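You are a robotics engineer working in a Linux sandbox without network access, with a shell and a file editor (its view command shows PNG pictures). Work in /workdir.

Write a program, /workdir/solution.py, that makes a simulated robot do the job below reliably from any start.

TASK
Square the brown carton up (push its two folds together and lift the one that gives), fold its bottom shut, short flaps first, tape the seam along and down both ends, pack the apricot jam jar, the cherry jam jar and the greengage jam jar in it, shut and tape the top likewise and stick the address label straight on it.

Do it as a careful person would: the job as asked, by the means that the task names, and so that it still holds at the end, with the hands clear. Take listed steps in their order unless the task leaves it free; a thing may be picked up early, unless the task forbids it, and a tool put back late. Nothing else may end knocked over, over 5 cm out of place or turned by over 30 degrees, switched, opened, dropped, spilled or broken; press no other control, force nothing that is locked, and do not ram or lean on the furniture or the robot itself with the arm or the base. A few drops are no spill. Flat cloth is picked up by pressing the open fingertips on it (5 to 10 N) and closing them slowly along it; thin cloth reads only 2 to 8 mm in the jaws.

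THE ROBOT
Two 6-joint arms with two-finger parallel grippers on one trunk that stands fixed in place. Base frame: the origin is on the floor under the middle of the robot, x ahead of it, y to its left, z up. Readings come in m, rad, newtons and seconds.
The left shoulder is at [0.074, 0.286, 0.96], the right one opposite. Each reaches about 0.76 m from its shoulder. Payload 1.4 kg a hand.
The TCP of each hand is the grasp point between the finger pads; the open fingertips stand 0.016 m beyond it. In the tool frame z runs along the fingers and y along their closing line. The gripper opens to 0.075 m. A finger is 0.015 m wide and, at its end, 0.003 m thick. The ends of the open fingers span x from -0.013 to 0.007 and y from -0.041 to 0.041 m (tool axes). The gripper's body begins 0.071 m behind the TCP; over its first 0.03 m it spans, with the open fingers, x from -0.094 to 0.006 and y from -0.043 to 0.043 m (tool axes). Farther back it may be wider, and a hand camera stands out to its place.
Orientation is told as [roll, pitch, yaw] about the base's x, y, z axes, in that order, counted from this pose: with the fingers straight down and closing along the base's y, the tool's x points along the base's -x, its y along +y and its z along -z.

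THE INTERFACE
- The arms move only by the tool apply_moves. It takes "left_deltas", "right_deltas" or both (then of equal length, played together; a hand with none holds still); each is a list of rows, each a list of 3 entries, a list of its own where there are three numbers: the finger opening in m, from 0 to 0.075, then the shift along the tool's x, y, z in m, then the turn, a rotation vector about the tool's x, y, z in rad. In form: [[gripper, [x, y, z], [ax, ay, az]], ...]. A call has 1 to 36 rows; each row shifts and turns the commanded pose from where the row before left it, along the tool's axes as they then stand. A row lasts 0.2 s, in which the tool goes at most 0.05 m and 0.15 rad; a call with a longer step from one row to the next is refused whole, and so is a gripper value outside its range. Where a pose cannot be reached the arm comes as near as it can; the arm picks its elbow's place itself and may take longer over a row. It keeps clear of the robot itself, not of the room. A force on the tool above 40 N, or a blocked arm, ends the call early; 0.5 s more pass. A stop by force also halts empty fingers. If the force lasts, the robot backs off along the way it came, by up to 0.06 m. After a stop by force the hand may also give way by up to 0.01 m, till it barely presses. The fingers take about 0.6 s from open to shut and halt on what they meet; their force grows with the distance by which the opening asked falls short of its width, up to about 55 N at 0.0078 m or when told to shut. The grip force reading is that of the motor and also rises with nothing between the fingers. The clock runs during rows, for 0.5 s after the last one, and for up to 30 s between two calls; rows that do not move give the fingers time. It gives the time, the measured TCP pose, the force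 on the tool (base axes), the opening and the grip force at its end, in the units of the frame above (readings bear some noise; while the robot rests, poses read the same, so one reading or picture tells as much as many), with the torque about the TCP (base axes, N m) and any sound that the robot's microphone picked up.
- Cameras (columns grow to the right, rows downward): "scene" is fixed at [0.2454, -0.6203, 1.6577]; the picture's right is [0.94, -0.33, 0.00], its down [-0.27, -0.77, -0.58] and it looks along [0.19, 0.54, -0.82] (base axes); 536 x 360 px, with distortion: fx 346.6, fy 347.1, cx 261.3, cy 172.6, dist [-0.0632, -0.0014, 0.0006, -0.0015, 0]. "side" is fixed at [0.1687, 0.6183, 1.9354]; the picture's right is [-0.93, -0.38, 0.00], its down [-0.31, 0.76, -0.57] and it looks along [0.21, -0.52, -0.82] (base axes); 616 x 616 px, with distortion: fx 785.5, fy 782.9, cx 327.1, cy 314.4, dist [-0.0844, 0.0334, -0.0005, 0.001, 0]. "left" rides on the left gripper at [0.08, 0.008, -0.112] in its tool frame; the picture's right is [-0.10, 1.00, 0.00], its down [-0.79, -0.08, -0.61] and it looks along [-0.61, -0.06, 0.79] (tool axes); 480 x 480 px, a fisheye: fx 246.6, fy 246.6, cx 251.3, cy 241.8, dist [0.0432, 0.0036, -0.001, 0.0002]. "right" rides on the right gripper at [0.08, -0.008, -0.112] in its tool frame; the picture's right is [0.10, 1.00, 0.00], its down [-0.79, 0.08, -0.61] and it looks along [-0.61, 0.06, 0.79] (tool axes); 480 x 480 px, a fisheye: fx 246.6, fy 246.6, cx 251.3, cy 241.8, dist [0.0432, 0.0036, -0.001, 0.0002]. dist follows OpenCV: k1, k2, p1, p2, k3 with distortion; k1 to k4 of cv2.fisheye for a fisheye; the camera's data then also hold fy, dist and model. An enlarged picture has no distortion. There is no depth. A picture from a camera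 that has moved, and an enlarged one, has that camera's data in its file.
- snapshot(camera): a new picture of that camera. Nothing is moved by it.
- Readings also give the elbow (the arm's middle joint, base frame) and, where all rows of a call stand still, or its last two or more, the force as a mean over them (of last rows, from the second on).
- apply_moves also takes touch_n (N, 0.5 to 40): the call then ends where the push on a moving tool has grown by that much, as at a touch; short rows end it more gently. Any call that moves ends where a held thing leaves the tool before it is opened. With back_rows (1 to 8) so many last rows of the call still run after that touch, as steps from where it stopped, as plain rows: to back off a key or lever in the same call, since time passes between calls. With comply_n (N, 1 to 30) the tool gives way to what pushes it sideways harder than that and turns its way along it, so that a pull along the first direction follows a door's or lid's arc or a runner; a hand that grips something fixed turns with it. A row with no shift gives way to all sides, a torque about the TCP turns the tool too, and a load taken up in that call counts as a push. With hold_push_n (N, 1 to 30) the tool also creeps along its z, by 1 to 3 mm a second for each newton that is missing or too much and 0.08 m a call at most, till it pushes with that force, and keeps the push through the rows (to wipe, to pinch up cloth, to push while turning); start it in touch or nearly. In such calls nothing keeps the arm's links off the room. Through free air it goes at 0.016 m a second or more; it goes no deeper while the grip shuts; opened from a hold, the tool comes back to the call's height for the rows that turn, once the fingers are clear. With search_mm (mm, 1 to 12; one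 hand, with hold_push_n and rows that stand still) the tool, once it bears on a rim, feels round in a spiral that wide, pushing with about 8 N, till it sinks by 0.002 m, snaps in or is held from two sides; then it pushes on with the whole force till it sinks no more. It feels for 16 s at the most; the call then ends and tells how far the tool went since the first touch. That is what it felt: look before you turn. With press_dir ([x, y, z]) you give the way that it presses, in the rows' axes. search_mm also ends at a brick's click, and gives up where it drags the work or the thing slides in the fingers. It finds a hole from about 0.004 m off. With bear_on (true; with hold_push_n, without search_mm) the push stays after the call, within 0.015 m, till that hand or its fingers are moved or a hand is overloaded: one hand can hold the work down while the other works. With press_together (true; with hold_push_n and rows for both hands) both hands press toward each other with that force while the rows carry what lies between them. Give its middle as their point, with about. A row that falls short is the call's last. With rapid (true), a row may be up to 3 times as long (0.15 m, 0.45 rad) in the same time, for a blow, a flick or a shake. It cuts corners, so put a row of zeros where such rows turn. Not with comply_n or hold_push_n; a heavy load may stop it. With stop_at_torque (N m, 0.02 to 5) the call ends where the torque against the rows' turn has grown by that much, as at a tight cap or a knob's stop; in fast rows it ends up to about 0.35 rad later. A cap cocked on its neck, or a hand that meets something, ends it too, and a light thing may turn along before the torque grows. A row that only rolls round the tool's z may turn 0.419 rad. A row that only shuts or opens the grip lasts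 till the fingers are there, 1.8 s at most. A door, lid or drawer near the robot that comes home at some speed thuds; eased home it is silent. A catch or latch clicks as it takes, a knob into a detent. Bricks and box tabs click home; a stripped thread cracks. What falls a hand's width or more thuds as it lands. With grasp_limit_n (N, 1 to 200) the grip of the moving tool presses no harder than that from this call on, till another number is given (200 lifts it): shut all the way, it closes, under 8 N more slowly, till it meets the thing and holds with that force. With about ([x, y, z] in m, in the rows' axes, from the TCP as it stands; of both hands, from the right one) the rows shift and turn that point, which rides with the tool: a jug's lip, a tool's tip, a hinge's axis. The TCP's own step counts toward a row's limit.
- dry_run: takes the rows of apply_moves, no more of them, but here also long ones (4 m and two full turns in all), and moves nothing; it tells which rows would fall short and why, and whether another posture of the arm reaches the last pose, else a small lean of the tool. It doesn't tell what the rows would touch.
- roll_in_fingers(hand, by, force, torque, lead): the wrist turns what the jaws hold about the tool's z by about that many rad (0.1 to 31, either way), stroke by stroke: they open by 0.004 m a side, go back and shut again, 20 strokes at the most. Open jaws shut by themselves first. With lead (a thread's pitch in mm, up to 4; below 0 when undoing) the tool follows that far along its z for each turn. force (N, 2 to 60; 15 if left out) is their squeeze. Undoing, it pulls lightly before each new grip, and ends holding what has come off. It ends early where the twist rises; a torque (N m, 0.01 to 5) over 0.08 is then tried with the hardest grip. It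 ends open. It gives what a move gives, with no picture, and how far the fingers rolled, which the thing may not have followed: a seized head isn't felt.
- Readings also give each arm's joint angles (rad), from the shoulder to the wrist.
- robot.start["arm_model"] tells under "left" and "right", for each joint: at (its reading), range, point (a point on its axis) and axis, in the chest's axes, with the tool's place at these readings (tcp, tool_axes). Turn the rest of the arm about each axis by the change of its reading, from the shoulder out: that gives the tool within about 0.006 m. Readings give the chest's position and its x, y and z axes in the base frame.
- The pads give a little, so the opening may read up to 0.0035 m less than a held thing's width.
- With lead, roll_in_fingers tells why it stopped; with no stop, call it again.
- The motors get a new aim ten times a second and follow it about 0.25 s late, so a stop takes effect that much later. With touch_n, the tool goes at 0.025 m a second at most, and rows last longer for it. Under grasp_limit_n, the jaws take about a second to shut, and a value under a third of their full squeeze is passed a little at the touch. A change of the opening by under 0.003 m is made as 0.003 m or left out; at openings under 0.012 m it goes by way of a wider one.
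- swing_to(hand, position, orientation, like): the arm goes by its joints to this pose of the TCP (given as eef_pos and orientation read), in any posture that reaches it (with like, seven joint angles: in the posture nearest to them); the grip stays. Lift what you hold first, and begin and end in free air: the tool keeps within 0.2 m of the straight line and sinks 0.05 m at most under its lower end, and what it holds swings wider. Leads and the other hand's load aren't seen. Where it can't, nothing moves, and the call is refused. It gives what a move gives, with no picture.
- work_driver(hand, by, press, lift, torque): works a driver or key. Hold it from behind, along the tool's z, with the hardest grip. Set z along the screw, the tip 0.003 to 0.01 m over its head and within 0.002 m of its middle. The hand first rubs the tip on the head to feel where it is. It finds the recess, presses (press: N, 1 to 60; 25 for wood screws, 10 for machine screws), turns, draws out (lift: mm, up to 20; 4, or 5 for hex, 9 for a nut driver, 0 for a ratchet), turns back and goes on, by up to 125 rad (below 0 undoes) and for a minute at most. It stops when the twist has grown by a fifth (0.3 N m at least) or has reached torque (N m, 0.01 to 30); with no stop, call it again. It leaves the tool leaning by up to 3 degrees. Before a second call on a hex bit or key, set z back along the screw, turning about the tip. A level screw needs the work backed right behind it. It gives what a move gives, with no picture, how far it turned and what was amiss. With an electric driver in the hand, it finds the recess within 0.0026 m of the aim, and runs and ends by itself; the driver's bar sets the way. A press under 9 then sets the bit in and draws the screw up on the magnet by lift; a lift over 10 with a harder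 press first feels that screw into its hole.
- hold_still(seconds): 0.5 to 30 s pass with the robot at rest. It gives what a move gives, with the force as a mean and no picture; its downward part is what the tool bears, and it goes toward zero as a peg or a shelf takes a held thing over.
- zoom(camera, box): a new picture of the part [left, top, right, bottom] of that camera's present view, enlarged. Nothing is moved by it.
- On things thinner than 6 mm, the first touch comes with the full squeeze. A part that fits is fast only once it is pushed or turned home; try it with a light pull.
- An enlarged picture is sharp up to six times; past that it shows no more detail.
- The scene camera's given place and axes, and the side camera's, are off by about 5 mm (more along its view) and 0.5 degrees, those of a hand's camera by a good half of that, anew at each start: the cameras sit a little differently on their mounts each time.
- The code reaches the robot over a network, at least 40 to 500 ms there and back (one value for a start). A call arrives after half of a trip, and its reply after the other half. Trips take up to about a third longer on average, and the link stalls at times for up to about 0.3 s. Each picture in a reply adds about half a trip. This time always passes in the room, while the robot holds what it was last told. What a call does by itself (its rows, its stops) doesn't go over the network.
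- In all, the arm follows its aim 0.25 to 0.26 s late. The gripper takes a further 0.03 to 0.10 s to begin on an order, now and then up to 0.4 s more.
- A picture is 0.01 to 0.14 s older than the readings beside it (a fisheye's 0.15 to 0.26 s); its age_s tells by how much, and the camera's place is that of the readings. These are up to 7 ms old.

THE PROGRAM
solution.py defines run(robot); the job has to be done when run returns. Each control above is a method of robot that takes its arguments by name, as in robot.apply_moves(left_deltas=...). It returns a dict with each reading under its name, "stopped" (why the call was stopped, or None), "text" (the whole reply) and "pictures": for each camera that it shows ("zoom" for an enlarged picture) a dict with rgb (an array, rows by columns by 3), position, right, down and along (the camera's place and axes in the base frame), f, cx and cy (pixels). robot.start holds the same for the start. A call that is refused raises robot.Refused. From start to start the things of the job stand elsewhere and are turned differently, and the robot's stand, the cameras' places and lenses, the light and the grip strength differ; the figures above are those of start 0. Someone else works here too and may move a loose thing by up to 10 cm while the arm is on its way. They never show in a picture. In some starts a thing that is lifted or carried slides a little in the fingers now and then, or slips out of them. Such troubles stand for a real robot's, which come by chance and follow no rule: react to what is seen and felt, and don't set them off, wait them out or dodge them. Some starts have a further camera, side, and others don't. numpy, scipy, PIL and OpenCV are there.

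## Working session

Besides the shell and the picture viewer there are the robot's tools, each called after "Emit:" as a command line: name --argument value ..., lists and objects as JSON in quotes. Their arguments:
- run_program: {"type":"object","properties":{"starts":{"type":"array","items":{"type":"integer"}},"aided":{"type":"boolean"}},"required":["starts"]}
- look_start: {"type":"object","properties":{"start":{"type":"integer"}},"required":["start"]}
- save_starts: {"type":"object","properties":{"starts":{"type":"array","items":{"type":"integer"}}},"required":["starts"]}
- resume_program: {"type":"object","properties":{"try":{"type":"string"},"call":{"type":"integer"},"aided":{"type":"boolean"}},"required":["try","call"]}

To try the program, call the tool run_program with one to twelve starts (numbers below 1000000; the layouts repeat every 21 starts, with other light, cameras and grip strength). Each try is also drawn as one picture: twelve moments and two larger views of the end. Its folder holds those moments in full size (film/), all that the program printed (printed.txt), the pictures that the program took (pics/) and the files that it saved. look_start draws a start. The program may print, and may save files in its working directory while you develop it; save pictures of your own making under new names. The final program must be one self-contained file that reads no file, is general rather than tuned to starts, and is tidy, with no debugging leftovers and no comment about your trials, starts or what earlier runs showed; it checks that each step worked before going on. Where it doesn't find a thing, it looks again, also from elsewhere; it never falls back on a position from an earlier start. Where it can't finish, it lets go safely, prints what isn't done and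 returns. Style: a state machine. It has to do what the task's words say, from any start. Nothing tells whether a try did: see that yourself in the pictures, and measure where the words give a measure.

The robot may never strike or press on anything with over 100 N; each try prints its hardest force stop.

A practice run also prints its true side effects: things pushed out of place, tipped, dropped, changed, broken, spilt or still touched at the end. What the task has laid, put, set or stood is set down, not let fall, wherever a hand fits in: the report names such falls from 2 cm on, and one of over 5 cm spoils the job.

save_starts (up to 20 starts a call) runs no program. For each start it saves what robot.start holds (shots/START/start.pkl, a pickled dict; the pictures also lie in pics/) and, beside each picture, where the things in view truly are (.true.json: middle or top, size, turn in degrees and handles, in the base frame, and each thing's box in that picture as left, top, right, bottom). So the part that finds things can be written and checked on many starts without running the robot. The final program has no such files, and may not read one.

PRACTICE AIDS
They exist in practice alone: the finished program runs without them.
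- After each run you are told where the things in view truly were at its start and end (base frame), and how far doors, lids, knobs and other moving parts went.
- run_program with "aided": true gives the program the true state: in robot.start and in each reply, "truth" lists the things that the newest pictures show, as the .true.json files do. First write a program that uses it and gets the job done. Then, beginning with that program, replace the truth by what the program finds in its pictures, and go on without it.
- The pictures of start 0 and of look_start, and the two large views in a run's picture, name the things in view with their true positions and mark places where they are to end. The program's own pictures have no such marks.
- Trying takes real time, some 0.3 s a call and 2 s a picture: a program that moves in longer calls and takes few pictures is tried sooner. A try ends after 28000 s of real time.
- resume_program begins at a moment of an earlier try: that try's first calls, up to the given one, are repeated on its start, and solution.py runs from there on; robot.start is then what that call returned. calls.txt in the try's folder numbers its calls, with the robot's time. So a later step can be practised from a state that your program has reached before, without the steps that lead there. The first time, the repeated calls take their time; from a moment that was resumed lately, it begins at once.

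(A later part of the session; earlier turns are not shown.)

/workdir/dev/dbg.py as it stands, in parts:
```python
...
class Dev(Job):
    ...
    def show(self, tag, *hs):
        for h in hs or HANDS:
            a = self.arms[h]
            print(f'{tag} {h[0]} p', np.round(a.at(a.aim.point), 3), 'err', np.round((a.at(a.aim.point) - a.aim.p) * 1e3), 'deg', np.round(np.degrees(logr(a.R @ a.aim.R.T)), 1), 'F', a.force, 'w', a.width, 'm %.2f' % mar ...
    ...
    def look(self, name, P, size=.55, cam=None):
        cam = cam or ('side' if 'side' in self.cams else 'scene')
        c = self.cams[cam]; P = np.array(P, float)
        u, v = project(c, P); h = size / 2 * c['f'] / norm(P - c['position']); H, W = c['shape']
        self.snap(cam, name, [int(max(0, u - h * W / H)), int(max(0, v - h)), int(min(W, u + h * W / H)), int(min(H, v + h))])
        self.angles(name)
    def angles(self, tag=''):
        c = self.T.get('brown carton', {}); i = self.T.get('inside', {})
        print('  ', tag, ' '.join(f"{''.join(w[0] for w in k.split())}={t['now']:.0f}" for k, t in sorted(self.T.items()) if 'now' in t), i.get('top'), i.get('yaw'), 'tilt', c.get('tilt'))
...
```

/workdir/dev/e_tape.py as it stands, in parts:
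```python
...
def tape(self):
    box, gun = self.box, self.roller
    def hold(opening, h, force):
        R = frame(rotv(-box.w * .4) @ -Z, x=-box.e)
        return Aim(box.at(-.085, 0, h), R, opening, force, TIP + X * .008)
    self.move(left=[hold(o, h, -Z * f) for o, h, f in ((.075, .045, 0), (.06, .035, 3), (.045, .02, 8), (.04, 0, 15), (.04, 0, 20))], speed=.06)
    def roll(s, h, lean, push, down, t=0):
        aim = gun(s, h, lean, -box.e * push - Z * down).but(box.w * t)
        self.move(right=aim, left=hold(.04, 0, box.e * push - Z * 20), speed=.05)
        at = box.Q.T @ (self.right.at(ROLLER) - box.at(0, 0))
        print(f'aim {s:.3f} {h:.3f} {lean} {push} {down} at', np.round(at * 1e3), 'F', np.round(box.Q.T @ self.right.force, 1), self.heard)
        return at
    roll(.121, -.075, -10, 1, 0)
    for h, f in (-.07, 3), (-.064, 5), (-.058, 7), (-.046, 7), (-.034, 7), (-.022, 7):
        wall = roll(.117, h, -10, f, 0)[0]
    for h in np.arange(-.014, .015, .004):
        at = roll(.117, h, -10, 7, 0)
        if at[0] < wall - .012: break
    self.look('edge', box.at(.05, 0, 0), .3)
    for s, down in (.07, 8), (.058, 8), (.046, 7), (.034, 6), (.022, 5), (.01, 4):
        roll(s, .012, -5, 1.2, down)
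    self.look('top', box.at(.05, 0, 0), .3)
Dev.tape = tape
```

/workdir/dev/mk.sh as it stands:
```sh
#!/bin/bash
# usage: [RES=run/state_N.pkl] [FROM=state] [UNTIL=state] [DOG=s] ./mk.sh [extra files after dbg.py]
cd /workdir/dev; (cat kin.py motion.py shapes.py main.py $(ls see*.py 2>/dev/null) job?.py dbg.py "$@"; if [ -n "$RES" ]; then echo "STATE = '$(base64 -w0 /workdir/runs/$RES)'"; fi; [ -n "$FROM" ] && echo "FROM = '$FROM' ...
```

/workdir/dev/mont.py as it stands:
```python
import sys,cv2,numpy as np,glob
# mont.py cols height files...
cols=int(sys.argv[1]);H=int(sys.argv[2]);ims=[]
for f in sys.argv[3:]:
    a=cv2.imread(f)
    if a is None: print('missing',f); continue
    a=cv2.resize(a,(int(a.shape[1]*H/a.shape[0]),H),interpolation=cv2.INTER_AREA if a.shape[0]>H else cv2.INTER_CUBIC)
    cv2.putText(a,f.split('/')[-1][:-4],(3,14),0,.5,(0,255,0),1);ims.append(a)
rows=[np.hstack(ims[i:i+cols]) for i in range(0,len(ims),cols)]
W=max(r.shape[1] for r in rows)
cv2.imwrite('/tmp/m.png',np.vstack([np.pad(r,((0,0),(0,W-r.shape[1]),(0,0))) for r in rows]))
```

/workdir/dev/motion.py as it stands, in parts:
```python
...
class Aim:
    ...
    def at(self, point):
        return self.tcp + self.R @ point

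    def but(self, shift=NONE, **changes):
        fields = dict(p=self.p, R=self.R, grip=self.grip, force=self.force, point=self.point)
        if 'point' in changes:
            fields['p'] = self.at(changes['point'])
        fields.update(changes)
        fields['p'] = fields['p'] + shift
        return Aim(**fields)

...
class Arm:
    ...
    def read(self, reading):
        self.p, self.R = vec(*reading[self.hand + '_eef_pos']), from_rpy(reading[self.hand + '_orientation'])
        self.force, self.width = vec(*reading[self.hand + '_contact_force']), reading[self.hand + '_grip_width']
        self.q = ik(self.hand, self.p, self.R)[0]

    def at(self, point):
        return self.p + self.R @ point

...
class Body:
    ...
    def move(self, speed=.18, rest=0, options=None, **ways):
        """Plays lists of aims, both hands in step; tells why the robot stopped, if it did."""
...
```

Emit:
resume_program --try "085_start11" --call 284 --aided true

```text
start 11: the program ran to its end; ended at 544 s after 21 calls; force stops 0; side effects: parcel back top is still touched; parcel right top is still touched; parcel gun is still touched; picture: runs/086_start11/film.png
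truly, at the start (base frame, m): brown carton middle [0.415, 0.065, 0.742], turned -86.0 degrees; apricot jam jar middle [0.379, -0.288, 0.782], turned -112.0 degrees; brown carton inside top [0.373, 0.062, 0.818], turned -86.0 degrees; cherry jam jar middle [0.338, -0.39, 0.782], turned -112.0 degrees; greengage jam jar middle [0.438, -0.371, 0.782], turned -112.0 degrees; address label middle [0.373, 0.281, 0.815], turned -97.0 degrees; brown carton right bottom flap middle [0.346, -0.12, 0.744], turned to -0.0 degrees (shut 90.0, open 0.0); brown carton back bottom flap middle [0.34, -0.091, 0.751], turned to 0.0 degrees (shut 90.0, open 0.0); brown carton right wall middle [0.429, -0.114, 0.744], turned to 2.0 degrees (shut 90.0, open 0.0); label feeder middle [0.399, 0.278, 0.777], turned -97.0 degrees; brown carton back wall middle [0.426, -0.084, 0.751], turned to 178.0 degrees (shut 90.0, open 0.0); jam board middle [0.396, -0.354, 0.746], turned -112.0 degrees; brown carton right top flap middle [0.511, -0.108, 0.744], turned to -0.0 degrees (shut 90.0, open 0.0); brown carton back top flap middle [0.512, -0.077, 0.751], turned to 0.0 degrees (shut 90.0, open 0.0); brown carton front bottom flap middle [0.328, 0.059, 0.742], turned to 0.0 degrees (shut 90.0, open 0.0); brown carton left bottom flap middle [0.33, 0.089, 0.748], turned to 0.0 degrees (shut 90.0, open 0.0)
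truly, at the end (base frame, m): brown carton middle [0.418, -0.074, 0.79], turned 157.0 degrees; apricot jam jar middle [0.508, -0.026, 0.777], turned 132.0 degrees; cherry jam jar middle [0.455, -0.006, 0.775], turned 132.0 degrees; address label middle [0.373, 0.281, 0.815], turned -97.0 degrees; brown carton right top flap middle [0.385, 0.023, 0.834], turned to 90.4 degrees (shut 90.0, open 0.0); brown carton right wall middle [0.35, 0.038, 0.79], turned to 90.0 degrees (shut 90.0, open 0.0); red tape gun middle [0.509, -0.032, 0.989], turned -161.0 degrees; brown carton back top flap middle [0.463, 0.032, 0.838], turned to 90.3 degrees (shut 90.0, open 0.0); brown carton front top flap middle [0.426, -0.056, 0.87], turned to 31.7 degrees (shut 90.0, open 0.0); brown carton back wall middle [0.478, 0.067, 0.79], turned to 90.0 degrees (shut 90.0, open 0.0); brown carton front bottom flap middle [0.433, -0.039, 0.742], turned to 90.0 degrees (shut 90.0, open 0.0); brown carton left top flap middle [0.511, -0.03, 0.834], turned to 90.0 degrees (shut 90.0, open 0.0); brown carton left wall middle [0.547, -0.045, 0.79], turned to 90.0 degrees (shut 90.0, open 0.0); label feeder middle [0.399, 0.278, 0.777], turned -97.0 degrees; carton leaflet middle [0.84, -0.041, 0.873], turned -85.0 degrees; jam board middle [0.396, -0.354, 0.746], turned -112.0 degrees
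truly, parts that move: brown carton right bottom flap turns from 90 (shut) to 0 (open) degrees: -0 at the start, -0 to -0 on the way, -0 at the end; brown carton back bottom flap turns from 90 (shut) to 0 (open) degrees: 0 at the start, 0 to 0 on the way, 0 at the end; brown carton right wall turns from 90 (shut) to 0 (open) degrees: 2 at the start, 2 to 90 on the way, 90 at the end; brown carton back wall turns from 90 (shut) to 0 (open) degrees: 178 at the start, 90 to 178 on the way, 90 at the end; brown carton right top flap turns from 90 (shut) to 0 (open) degrees: -0 at the start, -0 to 109.5 on the way, 90.4 at the end; brown carton back top flap turns from 90 (shut) to 0 (open) degrees: 0 at the start, 0 to 90.3 on the way, 90.3 at the end; brown carton front bottom flap turns from 90 (shut) to 0 (open) degrees: 0 at the start, 0 to 90 on the way, 90 at the end; brown carton left bottom flap turns from 90 (shut) to 0 (open) degrees: 0 at the start, 0 to 0 on the way, 0 at the end
aim 0.121 -0.075 -10 1 0 at [120.  -3. -80.] F [ 3.2  1.9 -5.3] 
aim 0.117 -0.070 -10 3 0 at [117.  -3. -75.] F [ 6.2  1.  -3.6] 
aim 0.117 -0.064 -10 5 0 at [115.  -4. -71.] F [ 6.2 -0.1 -5.5] heard: rip
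aim 0.117 -0.058 -10 7 0 at [112.  -3. -68.] F [ 6.4 -0.1 -6.6] 
aim 0.117 -0.046 -10 7 0 at [112.  -3. -55.] F [ 6.3 -0.2 -5.9] heard: rip
aim 0.117 -0.034 -10 7 0 at [112.  -3. -42.] F [ 7.5 -1.1 -5.7] 
aim 0.117 -0.022 -10 7 0 at [112.  -3. -32.] F [ 7.2  0.1 -6.2] 
aim 0.117 -0.014 -10 7 0 at [112.  -3. -23.] F [ 6.6 -0.1 -6. ] 
aim 0.117 -0.010 -10 7 0 at [112.  -3. -19.] F [ 7.5 -0.2 -6.1] 
aim 0.117 -0.006 -10 7 0 at [112.  -3. -17.] F [ 7.4 -0.3 -5.6] 
aim 0.117 -0.002 -10 7 0 at [111.  -3. -11.] F [ 7.1 -0.  -4.8] 
aim 0.117 0.002 -10 7 0 at [41. -8. 10.] F [ 0.2  1.1 -3.5] 
   edge btf=90 bw=90 fbf=90 ftf=42 ltf=90 lw=90 rtf=90 rw=90 None None tilt 90
aim 0.070 0.012 -5 1.2 8 at [ 52. -12.   0.] F [ 2.1 -0.8  3.4] 
aim 0.058 0.012 -5 1.2 8 at [ 54. -12.  -1.] F [ 4.3 -1.5  2.4] 
aim 0.046 0.012 -5 1.2 7 at [ 54. -11.  -0.] F [ 5.3 -0.3  0.9] 
aim 0.034 0.012 -5 1.2 6 at [49. -9.  1.] F [ 3.1 -1.3  1.6] 
aim 0.022 0.012 -5 1.2 5 at [22. -2.  3.] F [ 1.8  1.6 -0.1] heard: snap
aim 0.010 0.012 -5 1.2 4 at [ 5. -5.  4.] F [ 2.   1.5 -0.3] 
   top btf=90 bw=90 fbf=90 ftf=32 ltf=90 lw=90 rtf=90 rw=90 None None tilt 90
== mark None call 305 t=543.8
wall 90 s
```

```bash
cd /workdir/runs; ls 086_start11; python3 ../dev/mont.py 3 500 086_start11/p*_edge.png 086_start11/p*_top.png
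```

```text
calls.txt
film
film.png
p298_edge.pkl
p298_edge.png
p305_top.pkl
p305_top.png
pics
printed.txt
solution.py
state_305.pkl
```

View /tmp/m.png

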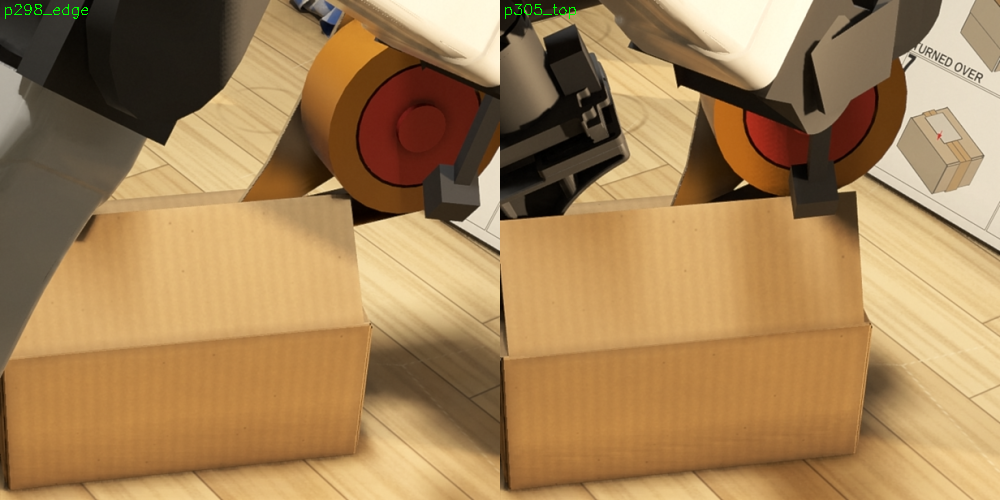

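```bash
cd /workdir/dev; python3 - <<'E'
s=open('e_tape.py').read()
i=s.index("    roll(.121, -.075"); j=s.index("Dev.tape")
s=s[:i]+'''    for step in (.121, -.075, -10, 1, 0), (.117, -.045, -10, 6, 0), (.117, -.007, -10, 6, 0), (.117, .007, -5, 3, 0), (.085, .012, 0, 2, 4):
        roll(*step)
    self.look('a', box.at(.07, 0, 0), .2)
    for k, (s, down, push) in enumerate([(.085, 10, 0), (.06, 10, 0), (.11, 10, 0), (.08, 10, 0), (.06, 10, 0), (.045, 6, 0), (.03, 3, 0), (.015, 1, 0)]):
        roll(s, .012, 0, push, down, .005)
        self.look(f'b{k}', box.at(.07, 0, 0), .2)
'''+s[j:]
open('e_tape.py','w').write(s)
E
RES=085_start11/state_284.pkl FROM=tape DOG=300 ./mk.sh e_tape.py
```

```text
ok
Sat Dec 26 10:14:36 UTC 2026
```

Emit:
resume_program --try "085_start11" --call 284 --aided true

```text
start 11: the program ran to its end; ended at 545 s after 23 calls; force stops 0; side effects: parcel back top is still touched; parcel right top is still touched; parcel gun is still touched; picture: runs/087_start11/film.png
truly, at the start (base frame, m): brown carton middle [0.415, 0.065, 0.742], turned -86.0 degrees; apricot jam jar middle [0.379, -0.288, 0.782], turned -112.0 degrees; brown carton inside top [0.373, 0.062, 0.818], turned -86.0 degrees; cherry jam jar middle [0.338, -0.39, 0.782], turned -112.0 degrees; greengage jam jar middle [0.438, -0.371, 0.782], turned -112.0 degrees; address label middle [0.373, 0.281, 0.815], turned -97.0 degrees; brown carton right bottom flap middle [0.346, -0.12, 0.744], turned to -0.0 degrees (shut 90.0, open 0.0); brown carton back bottom flap middle [0.34, -0.091, 0.751], turned to 0.0 degrees (shut 90.0, open 0.0); brown carton right wall middle [0.429, -0.114, 0.744], turned to 2.0 degrees (shut 90.0, open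 0.0); label feeder middle [0.399, 0.278, 0.777], turned -97.0 degrees; brown carton back wall middle [0.426, -0.084, 0.751], turned to 178.0 degrees (shut 90.0, open 0.0); jam board middle [0.396, -0.354, 0.746], turned -112.0 degrees; brown carton right top flap middle [0.511, -0.108, 0.744], turned to -0.0 degrees (shut 90.0, open 0.0); brown carton back top flap middle [0.512, -0.077, 0.751], turned to 0.0 degrees (shut 90.0, open 0.0); brown carton front bottom flap middle [0.328, 0.059, 0.742], turned to 0.0 degrees (shut 90.0, open 0.0); brown carton left bottom flap middle [0.33, 0.089, 0.748], turned to 0.0 degrees (shut 90.0, open 0.0)
truly, at the end (base frame, m): brown carton middle [0.418, -0.075, 0.79], turned 158.0 degrees; apricot jam jar middle [0.508, -0.026, 0.777], turned 133.0 degrees; cherry jam jar middle [0.454, -0.007, 0.775], turned 133.0 degrees; address label middle [0.373, 0.281, 0.815], turned -97.0 degrees; brown carton right top flap middle [0.384, 0.022, 0.833], turned to 91.1 degrees (shut 90.0, open 0.0); brown carton right wall middle [0.348, 0.036, 0.79], turned to 90.0 degrees (shut 90.0, open 0.0); red tape gun middle [0.511, -0.028, 0.995], turned -91.0 degrees; brown carton back top flap middle [0.462, 0.032, 0.838], turned to 90.3 degrees (shut 90.0, open 0.0); brown carton front top flap middle [0.426, -0.055, 0.869], turned to 34.6 degrees (shut 90.0, open 0.0); brown carton back wall middle [0.476, 0.067, 0.79], turned to 90.0 degrees (shut 90.0, open 0.0); brown carton left top flap middle [0.511, -0.03, 0.834], turned to 90.0 degrees (shut 90.0, open 0.0); brown carton left bottom flap middle [0.511, -0.03, 0.745], turned to 89.7 degrees (shut 90.0, open 0.0); brown carton left wall middle [0.546, -0.044, 0.79], turned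 to 90.0 degrees (shut 90.0, open 0.0); label feeder middle [0.399, 0.278, 0.777], turned -97.0 degrees; carton leaflet middle [0.84, -0.041, 0.873], turned -85.0 degrees; jam board middle [0.396, -0.354, 0.746], turned -112.0 degrees
truly, parts that move: brown carton right bottom flap turns from 90 (shut) to 0 (open) degrees: -0 at the start, -0 to -0 on the way, -0 at the end; brown carton back bottom flap turns from 90 (shut) to 0 (open) degrees: 0 at the start, 0 to 0 on the way, 0 at the end; brown carton right wall turns from 90 (shut) to 0 (open) degrees: 2 at the start, 2 to 90 on the way, 90 at the end; brown carton back wall turns from 90 (shut) to 0 (open) degrees: 178 at the start, 90 to 178 on the way, 90 at the end; brown carton right top flap turns from 90 (shut) to 0 (open) degrees: -0 at the start, -0 to 91.1 on the way, 91.1 at the end; brown carton back top flap turns from 90 (shut) to 0 (open) degrees: 0 at the start, 0 to 90.4 on the way, 90.3 at the end; brown carton front bottom flap turns from 90 (shut) to 0 (open) degrees: 0 at the start, 0 to 90 on the way, 90 at the end; brown carton left bottom flap turns from 90 (shut) to 0 (open) degrees: 0 at the start, 0 to 89.7 on the way, 89.7 at the end
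aim 0.121 -0.075 -10 1 0 at [120.  -3. -80.] F [ 4.2  1.  -4.8] 
aim 0.117 -0.045 -10 6 0 at [114.  -2. -52.] F [ 4.9  1.  -5.4] heard: rip, snap, rip
aim 0.117 -0.007 -10 6 0 at [113.  -3. -14.] F [ 6.4 -0.3 -6.4] heard: rip
aim 0.117 0.007 -5 3 0 at [89.  0.  6.] F [ 2.   1.6 -3.2] 
aim 0.085 0.012 0 2 4 at [72. -1.  4.] F [ 3.2  1.4 -1.4] 
   a btf=90 bw=90 ftf=39 lbf=90 ltf=90 lw=90 rtf=90 rw=90 None None tilt 90
aim 0.085 0.012 0 0 10 at [73. -2.  1.] F [-2.4 -2.1  3.7] 
   b0 btf=90 bw=90 ftf=39 lbf=90 ltf=90 lw=90 rtf=91 rw=90 None None tilt 90
aim 0.060 0.012 0 0 10 at [71. -2.  1.] F [2.  0.5 3.8] 
   b1 btf=90 bw=90 ftf=39 lbf=90 ltf=90 lw=90 rtf=91 rw=90 None None tilt 90
aim 0.110 0.012 0 0 10 at [98. -1.  1.] F [-3.1 -1.   4.1] 
   b2 btf=90 bw=90 ftf=39 lbf=90 ltf=90 lw=90 rtf=91 rw=90 None None tilt 90
aim 0.080 0.012 0 0 10 at [91. -0.  1.] F [2.7 0.1 3.4] 
   b3 btf=90 bw=90 ftf=39 lbf=90 ltf=90 lw=90 rtf=91 rw=90 None None tilt 90
aim 0.060 0.012 0 0 10 at [71. -1.  1.] F [2.3 1.  4.2] 
   b4 btf=90 bw=90 ftf=39 lbf=90 ltf=90 lw=90 rtf=91 rw=90 None None tilt 90
aim 0.045 0.012 0 0 6 at [55.  0.  2.] F [ 2.9  2.2 -0.3] 
   b5 btf=90 bw=90 ftf=37 lbf=90 ltf=90 lw=90 rtf=91 rw=90 None None tilt 90
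aim 0.030 0.012 0 0 3 at [37.  2.  3.] F [ 1.7  1.7 -3.2] 
   b6 btf=90 bw=90 ftf=35 lbf=90 ltf=90 lw=90 rtf=91 rw=90 None None tilt 90
aim 0.015 0.012 0 0 1 at [19.  2.  4.] F [ 2.4  1.1 -4.6] 
   b7 btf=90 bw=90 ftf=35 lbf=90 ltf=90 lw=90 rtf=91 rw=90 None None tilt 90
== mark None call 307 t=545.0
wall 99 s
```

```bash
cd /workdir/runs; python3 ../dev/mont.py 5 330 087_start11/p*.png
```

```text
(no output)
```

View /tmp/m.png

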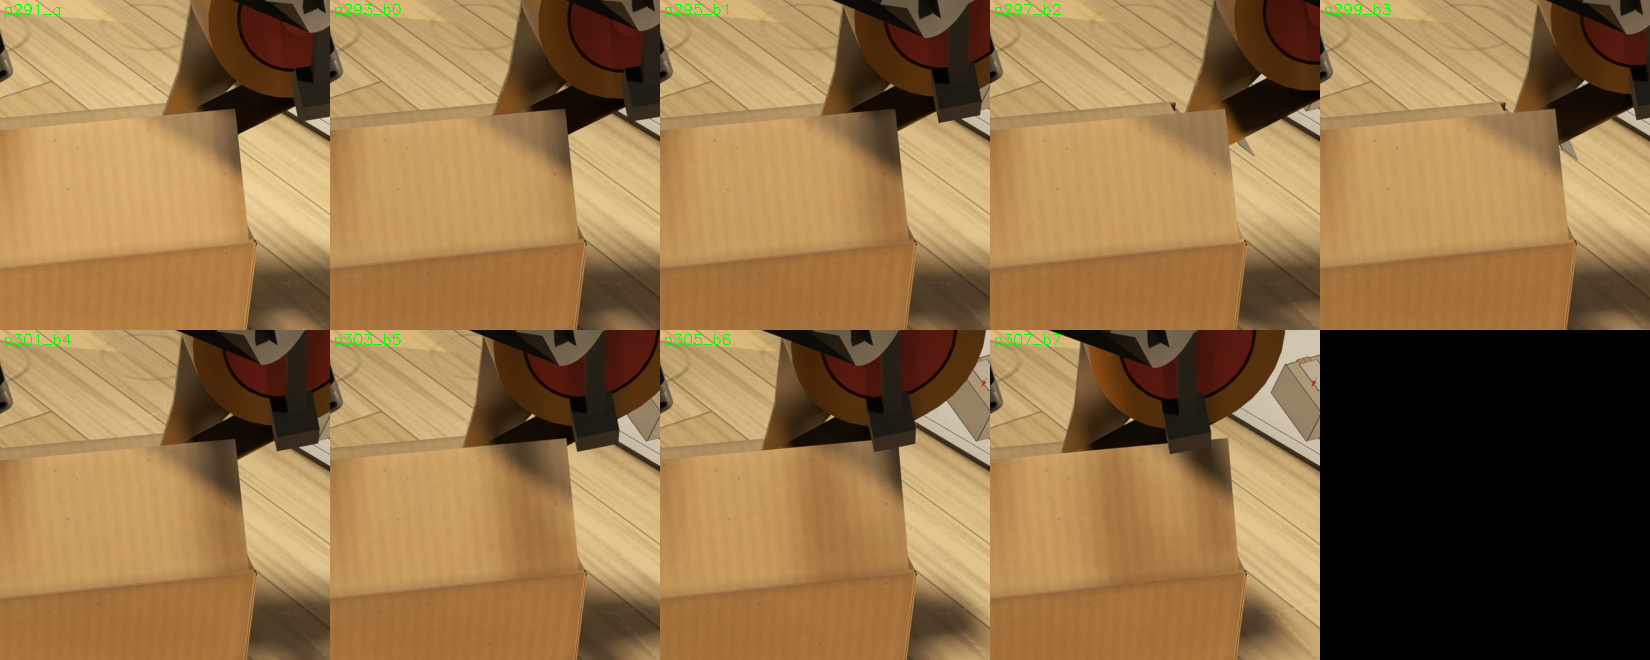

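```bash
cd /workdir/dev; python3 - <<'E'
s=open('e_tape.py').read()
i=s.index("    self.move(left=[hold(o"); j=s.index("    def roll")
s=s[:i]+'''    self.move(left=hold(.075, .027, -Z * 4).but(box.w * -.005), speed=.06); self.angles(); self.show('h', 'left')
    self.move(left=[hold(.06, .018, -Z * 8), hold(.04, .008, -Z * 14), hold(.04, 0, -Z * 20)], speed=.04); self.angles(); self.show('h', 'left')
'''+s[j:]
open('e_tape.py','w').write(s)
E
RES=085_start11/state_284.pkl FROM=tape DOG=300 ./mk.sh e_tape.py
```

```text
ok
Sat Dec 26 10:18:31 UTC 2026
```

Emit:
resume_program --try "085_start11" --call 284 --aided true

```text
start 11: the program ran to its end; ended at 547 s after 24 calls; force stops 0; side effects: parcel back top is still touched; parcel front top is still touched; parcel gun is still touched; picture: runs/088_start11/film.png
truly, at the start (base frame, m): brown carton middle [0.415, 0.065, 0.742], turned -86.0 degrees; apricot jam jar middle [0.379, -0.288, 0.782], turned -112.0 degrees; brown carton inside top [0.373, 0.062, 0.818], turned -86.0 degrees; cherry jam jar middle [0.338, -0.39, 0.782], turned -112.0 degrees; greengage jam jar middle [0.438, -0.371, 0.782], turned -112.0 degrees; address label middle [0.373, 0.281, 0.815], turned -97.0 degrees; brown carton right bottom flap middle [0.346, -0.12, 0.744], turned to -0.0 degrees (shut 90.0, open 0.0); brown carton back bottom flap middle [0.34, -0.091, 0.751], turned to 0.0 degrees (shut 90.0, open 0.0); brown carton right wall middle [0.429, -0.114, 0.744], turned to 2.0 degrees (shut 90.0, open 0.0); label feeder middle [0.399, 0.278, 0.777], turned -97.0 degrees; brown carton back wall middle [0.426, -0.084, 0.751], turned to 178.0 degrees (shut 90.0, open 0.0); jam board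 middle [0.396, -0.354, 0.746], turned -112.0 degrees; brown carton right top flap middle [0.511, -0.108, 0.744], turned to -0.0 degrees (shut 90.0, open 0.0); brown carton back top flap middle [0.512, -0.077, 0.751], turned to 0.0 degrees (shut 90.0, open 0.0); brown carton front bottom flap middle [0.328, 0.059, 0.742], turned to 0.0 degrees (shut 90.0, open 0.0); brown carton left bottom flap middle [0.33, 0.089, 0.748], turned to 0.0 degrees (shut 90.0, open 0.0)
truly, at the end (base frame, m): brown carton middle [0.419, -0.07, 0.79], turned 155.0 degrees; apricot jam jar middle [0.511, -0.025, 0.777], turned 131.0 degrees; cherry jam jar middle [0.458, -0.003, 0.775], turned 130.0 degrees; address label middle [0.373, 0.281, 0.815], turned -97.0 degrees; brown carton right top flap middle [0.389, 0.028, 0.834], turned to 90.0 degrees (shut 90.0, open 0.0); brown carton right wall middle [0.355, 0.044, 0.79], turned to 90.0 degrees (shut 90.0, open 0.0); red tape gun middle [0.511, -0.028, 0.995], turned -92.0 degrees; brown carton front top flap middle [0.435, -0.036, 0.838], turned to 90.3 degrees (shut 90.0, open 0.0); brown carton back top flap middle [0.468, 0.034, 0.838], turned to 90.3 degrees (shut 90.0, open 0.0); brown carton back wall middle [0.484, 0.069, 0.79], turned to 90.0 degrees (shut 90.0, open 0.0); brown carton left top flap middle [0.514, -0.029, 0.834], turned to 90.0 degrees (shut 90.0, open 0.0); brown carton left bottom flap middle [0.514, -0.029, 0.745], turned to 89.7 degrees (shut 90.0, open 0.0); brown carton left wall middle [0.549, -0.045, 0.79], turned to 90.0 degrees (shut 90.0, open 0.0); label feeder middle [0.399, 0.278, 0.777], turned -97.0 degrees; jam board middle [0.396, -0.354, 0.746], turned -112.0 degrees; carton leaflet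 middle [0.84, -0.041, 0.873], turned -85.0 degrees
truly, parts that move: brown carton right bottom flap turns from 90 (shut) to 0 (open) degrees: -0 at the start, -0 to -0 on the way, -0 at the end; brown carton back bottom flap turns from 90 (shut) to 0 (open) degrees: 0 at the start, 0 to 0 on the way, 0 at the end; brown carton right wall turns from 90 (shut) to 0 (open) degrees: 2 at the start, 2 to 90 on the way, 90 at the end; brown carton back wall turns from 90 (shut) to 0 (open) degrees: 178 at the start, 90 to 178 on the way, 90 at the end; brown carton right top flap turns from 90 (shut) to 0 (open) degrees: -0 at the start, -0 to 90 on the way, 90 at the end; brown carton back top flap turns from 90 (shut) to 0 (open) degrees: 0 at the start, 0 to 90.3 on the way, 90.3 at the end; brown carton front bottom flap turns from 90 (shut) to 0 (open) degrees: 0 at the start, 0 to 90 on the way, 90 at the end; brown carton left bottom flap turns from 90 (shut) to 0 (open) degrees: 0 at the start, 0 to 89.7 on the way, 89.7 at the end
    btf=57 bw=90 fbf=90 ftf=46 lbf=90 ltf=88 lw=90 rtf=88 rw=90 None None tilt 90
h l p [0.367 0.029 0.869] err [-4.  1. -1.] deg [0.5 0.8 0.1] F [-0.9  0.3  4. ] w 0.075 m 0.90
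    btf=90 bw=90 fbf=90 ftf=90 lbf=90 ltf=90 lw=90 rtf=90 rw=90 None None tilt 90
h l p [0.367 0.034 0.835] err [-6.  2. -8.] deg [ 0.8  1.8 -0.1] F [ 0.3  1.4 20.8] w 0.0396 m 0.84
aim 0.121 -0.075 -10 1 0 at [121.  -2. -79.] F [ 3.6  1.9 -5.1] 
aim 0.117 -0.045 -10 6 0 at [115.  -2. -52.] F [ 6.2 -0.6 -4.5] heard: rip, snap, rip
aim 0.117 -0.007 -10 6 0 at [114.  -3. -15.] F [ 6.7 -0.2 -6.7] heard: rip
aim 0.117 0.007 -5 3 0 at [89.  1.  6.] F [ 2.5  1.2 -2.8] 
aim 0.085 0.012 0 2 4 at [61. -6.  4.] F [ 1.7  1.5 -0.7] 
   a btf=90 bw=90 ftf=90 lbf=90 ltf=90 lw=90 rtf=90 rw=90 None None tilt 90
aim 0.085 0.012 0 0 10 at [65. -5.  1.] F [-2.4 -2.2  4.7] 
   b0 btf=90 bw=90 ftf=90 lbf=90 ltf=90 lw=90 rtf=90 rw=90 None None tilt 90
aim 0.060 0.012 0 0 10 at [64. -3.  1.] F [ 1.8 -0.   4.2] heard: rip
   b1 btf=90 bw=90 ftf=90 lbf=90 ltf=90 lw=90 rtf=90 rw=90 None None tilt 90
aim 0.110 0.012 0 0 10 at [99. -1.  1.] F [-3.4 -0.6  4.7] heard: rip
   b2 btf=90 bw=90 ftf=90 lbf=90 ltf=90 lw=90 rtf=90 rw=90 None None tilt 90
aim 0.080 0.012 0 0 10 at [92.  0.  1.] F [1.9 1.6 3.1] 
   b3 btf=90 bw=90 ftf=90 lbf=90 ltf=90 lw=90 rtf=90 rw=90 None None tilt 90
aim 0.060 0.012 0 0 10 at [72. -1.  1.] F [1.6 1.4 2.9] heard: rip
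   b4 btf=90 bw=90 ftf=90 lbf=90 ltf=90 lw=90 rtf=90 rw=90 None None tilt 90
aim 0.045 0.012 0 0 6 at [56.  1.  2.] F [1.1 2.1 0.4] heard: rip
   b5 btf=90 bw=90 ftf=90 lbf=90 ltf=90 lw=90 rtf=90 rw=90 None None tilt 90
aim 0.030 0.012 0 0 3 at [39.  2.  3.] F [ 2.2  1.8 -1.7] 
   b6 btf=90 bw=90 ftf=90 lbf=90 ltf=90 lw=90 rtf=90 rw=90 None None tilt 90
aim 0.015 0.012 0 0 1 at [20.  1.  4.] F [ 1.4  1.9 -3.7] 
   b7 btf=90 bw=90 ftf=90 lbf=90 ltf=90 lw=90 rtf=90 rw=90 None None tilt 90
== mark None call 308 t=546.5
wall 117 s
```

```bash
cd /workdir/runs; python3 ../dev/mont.py 5 330 088_start11/p*.png
```

```text
(no output)
```

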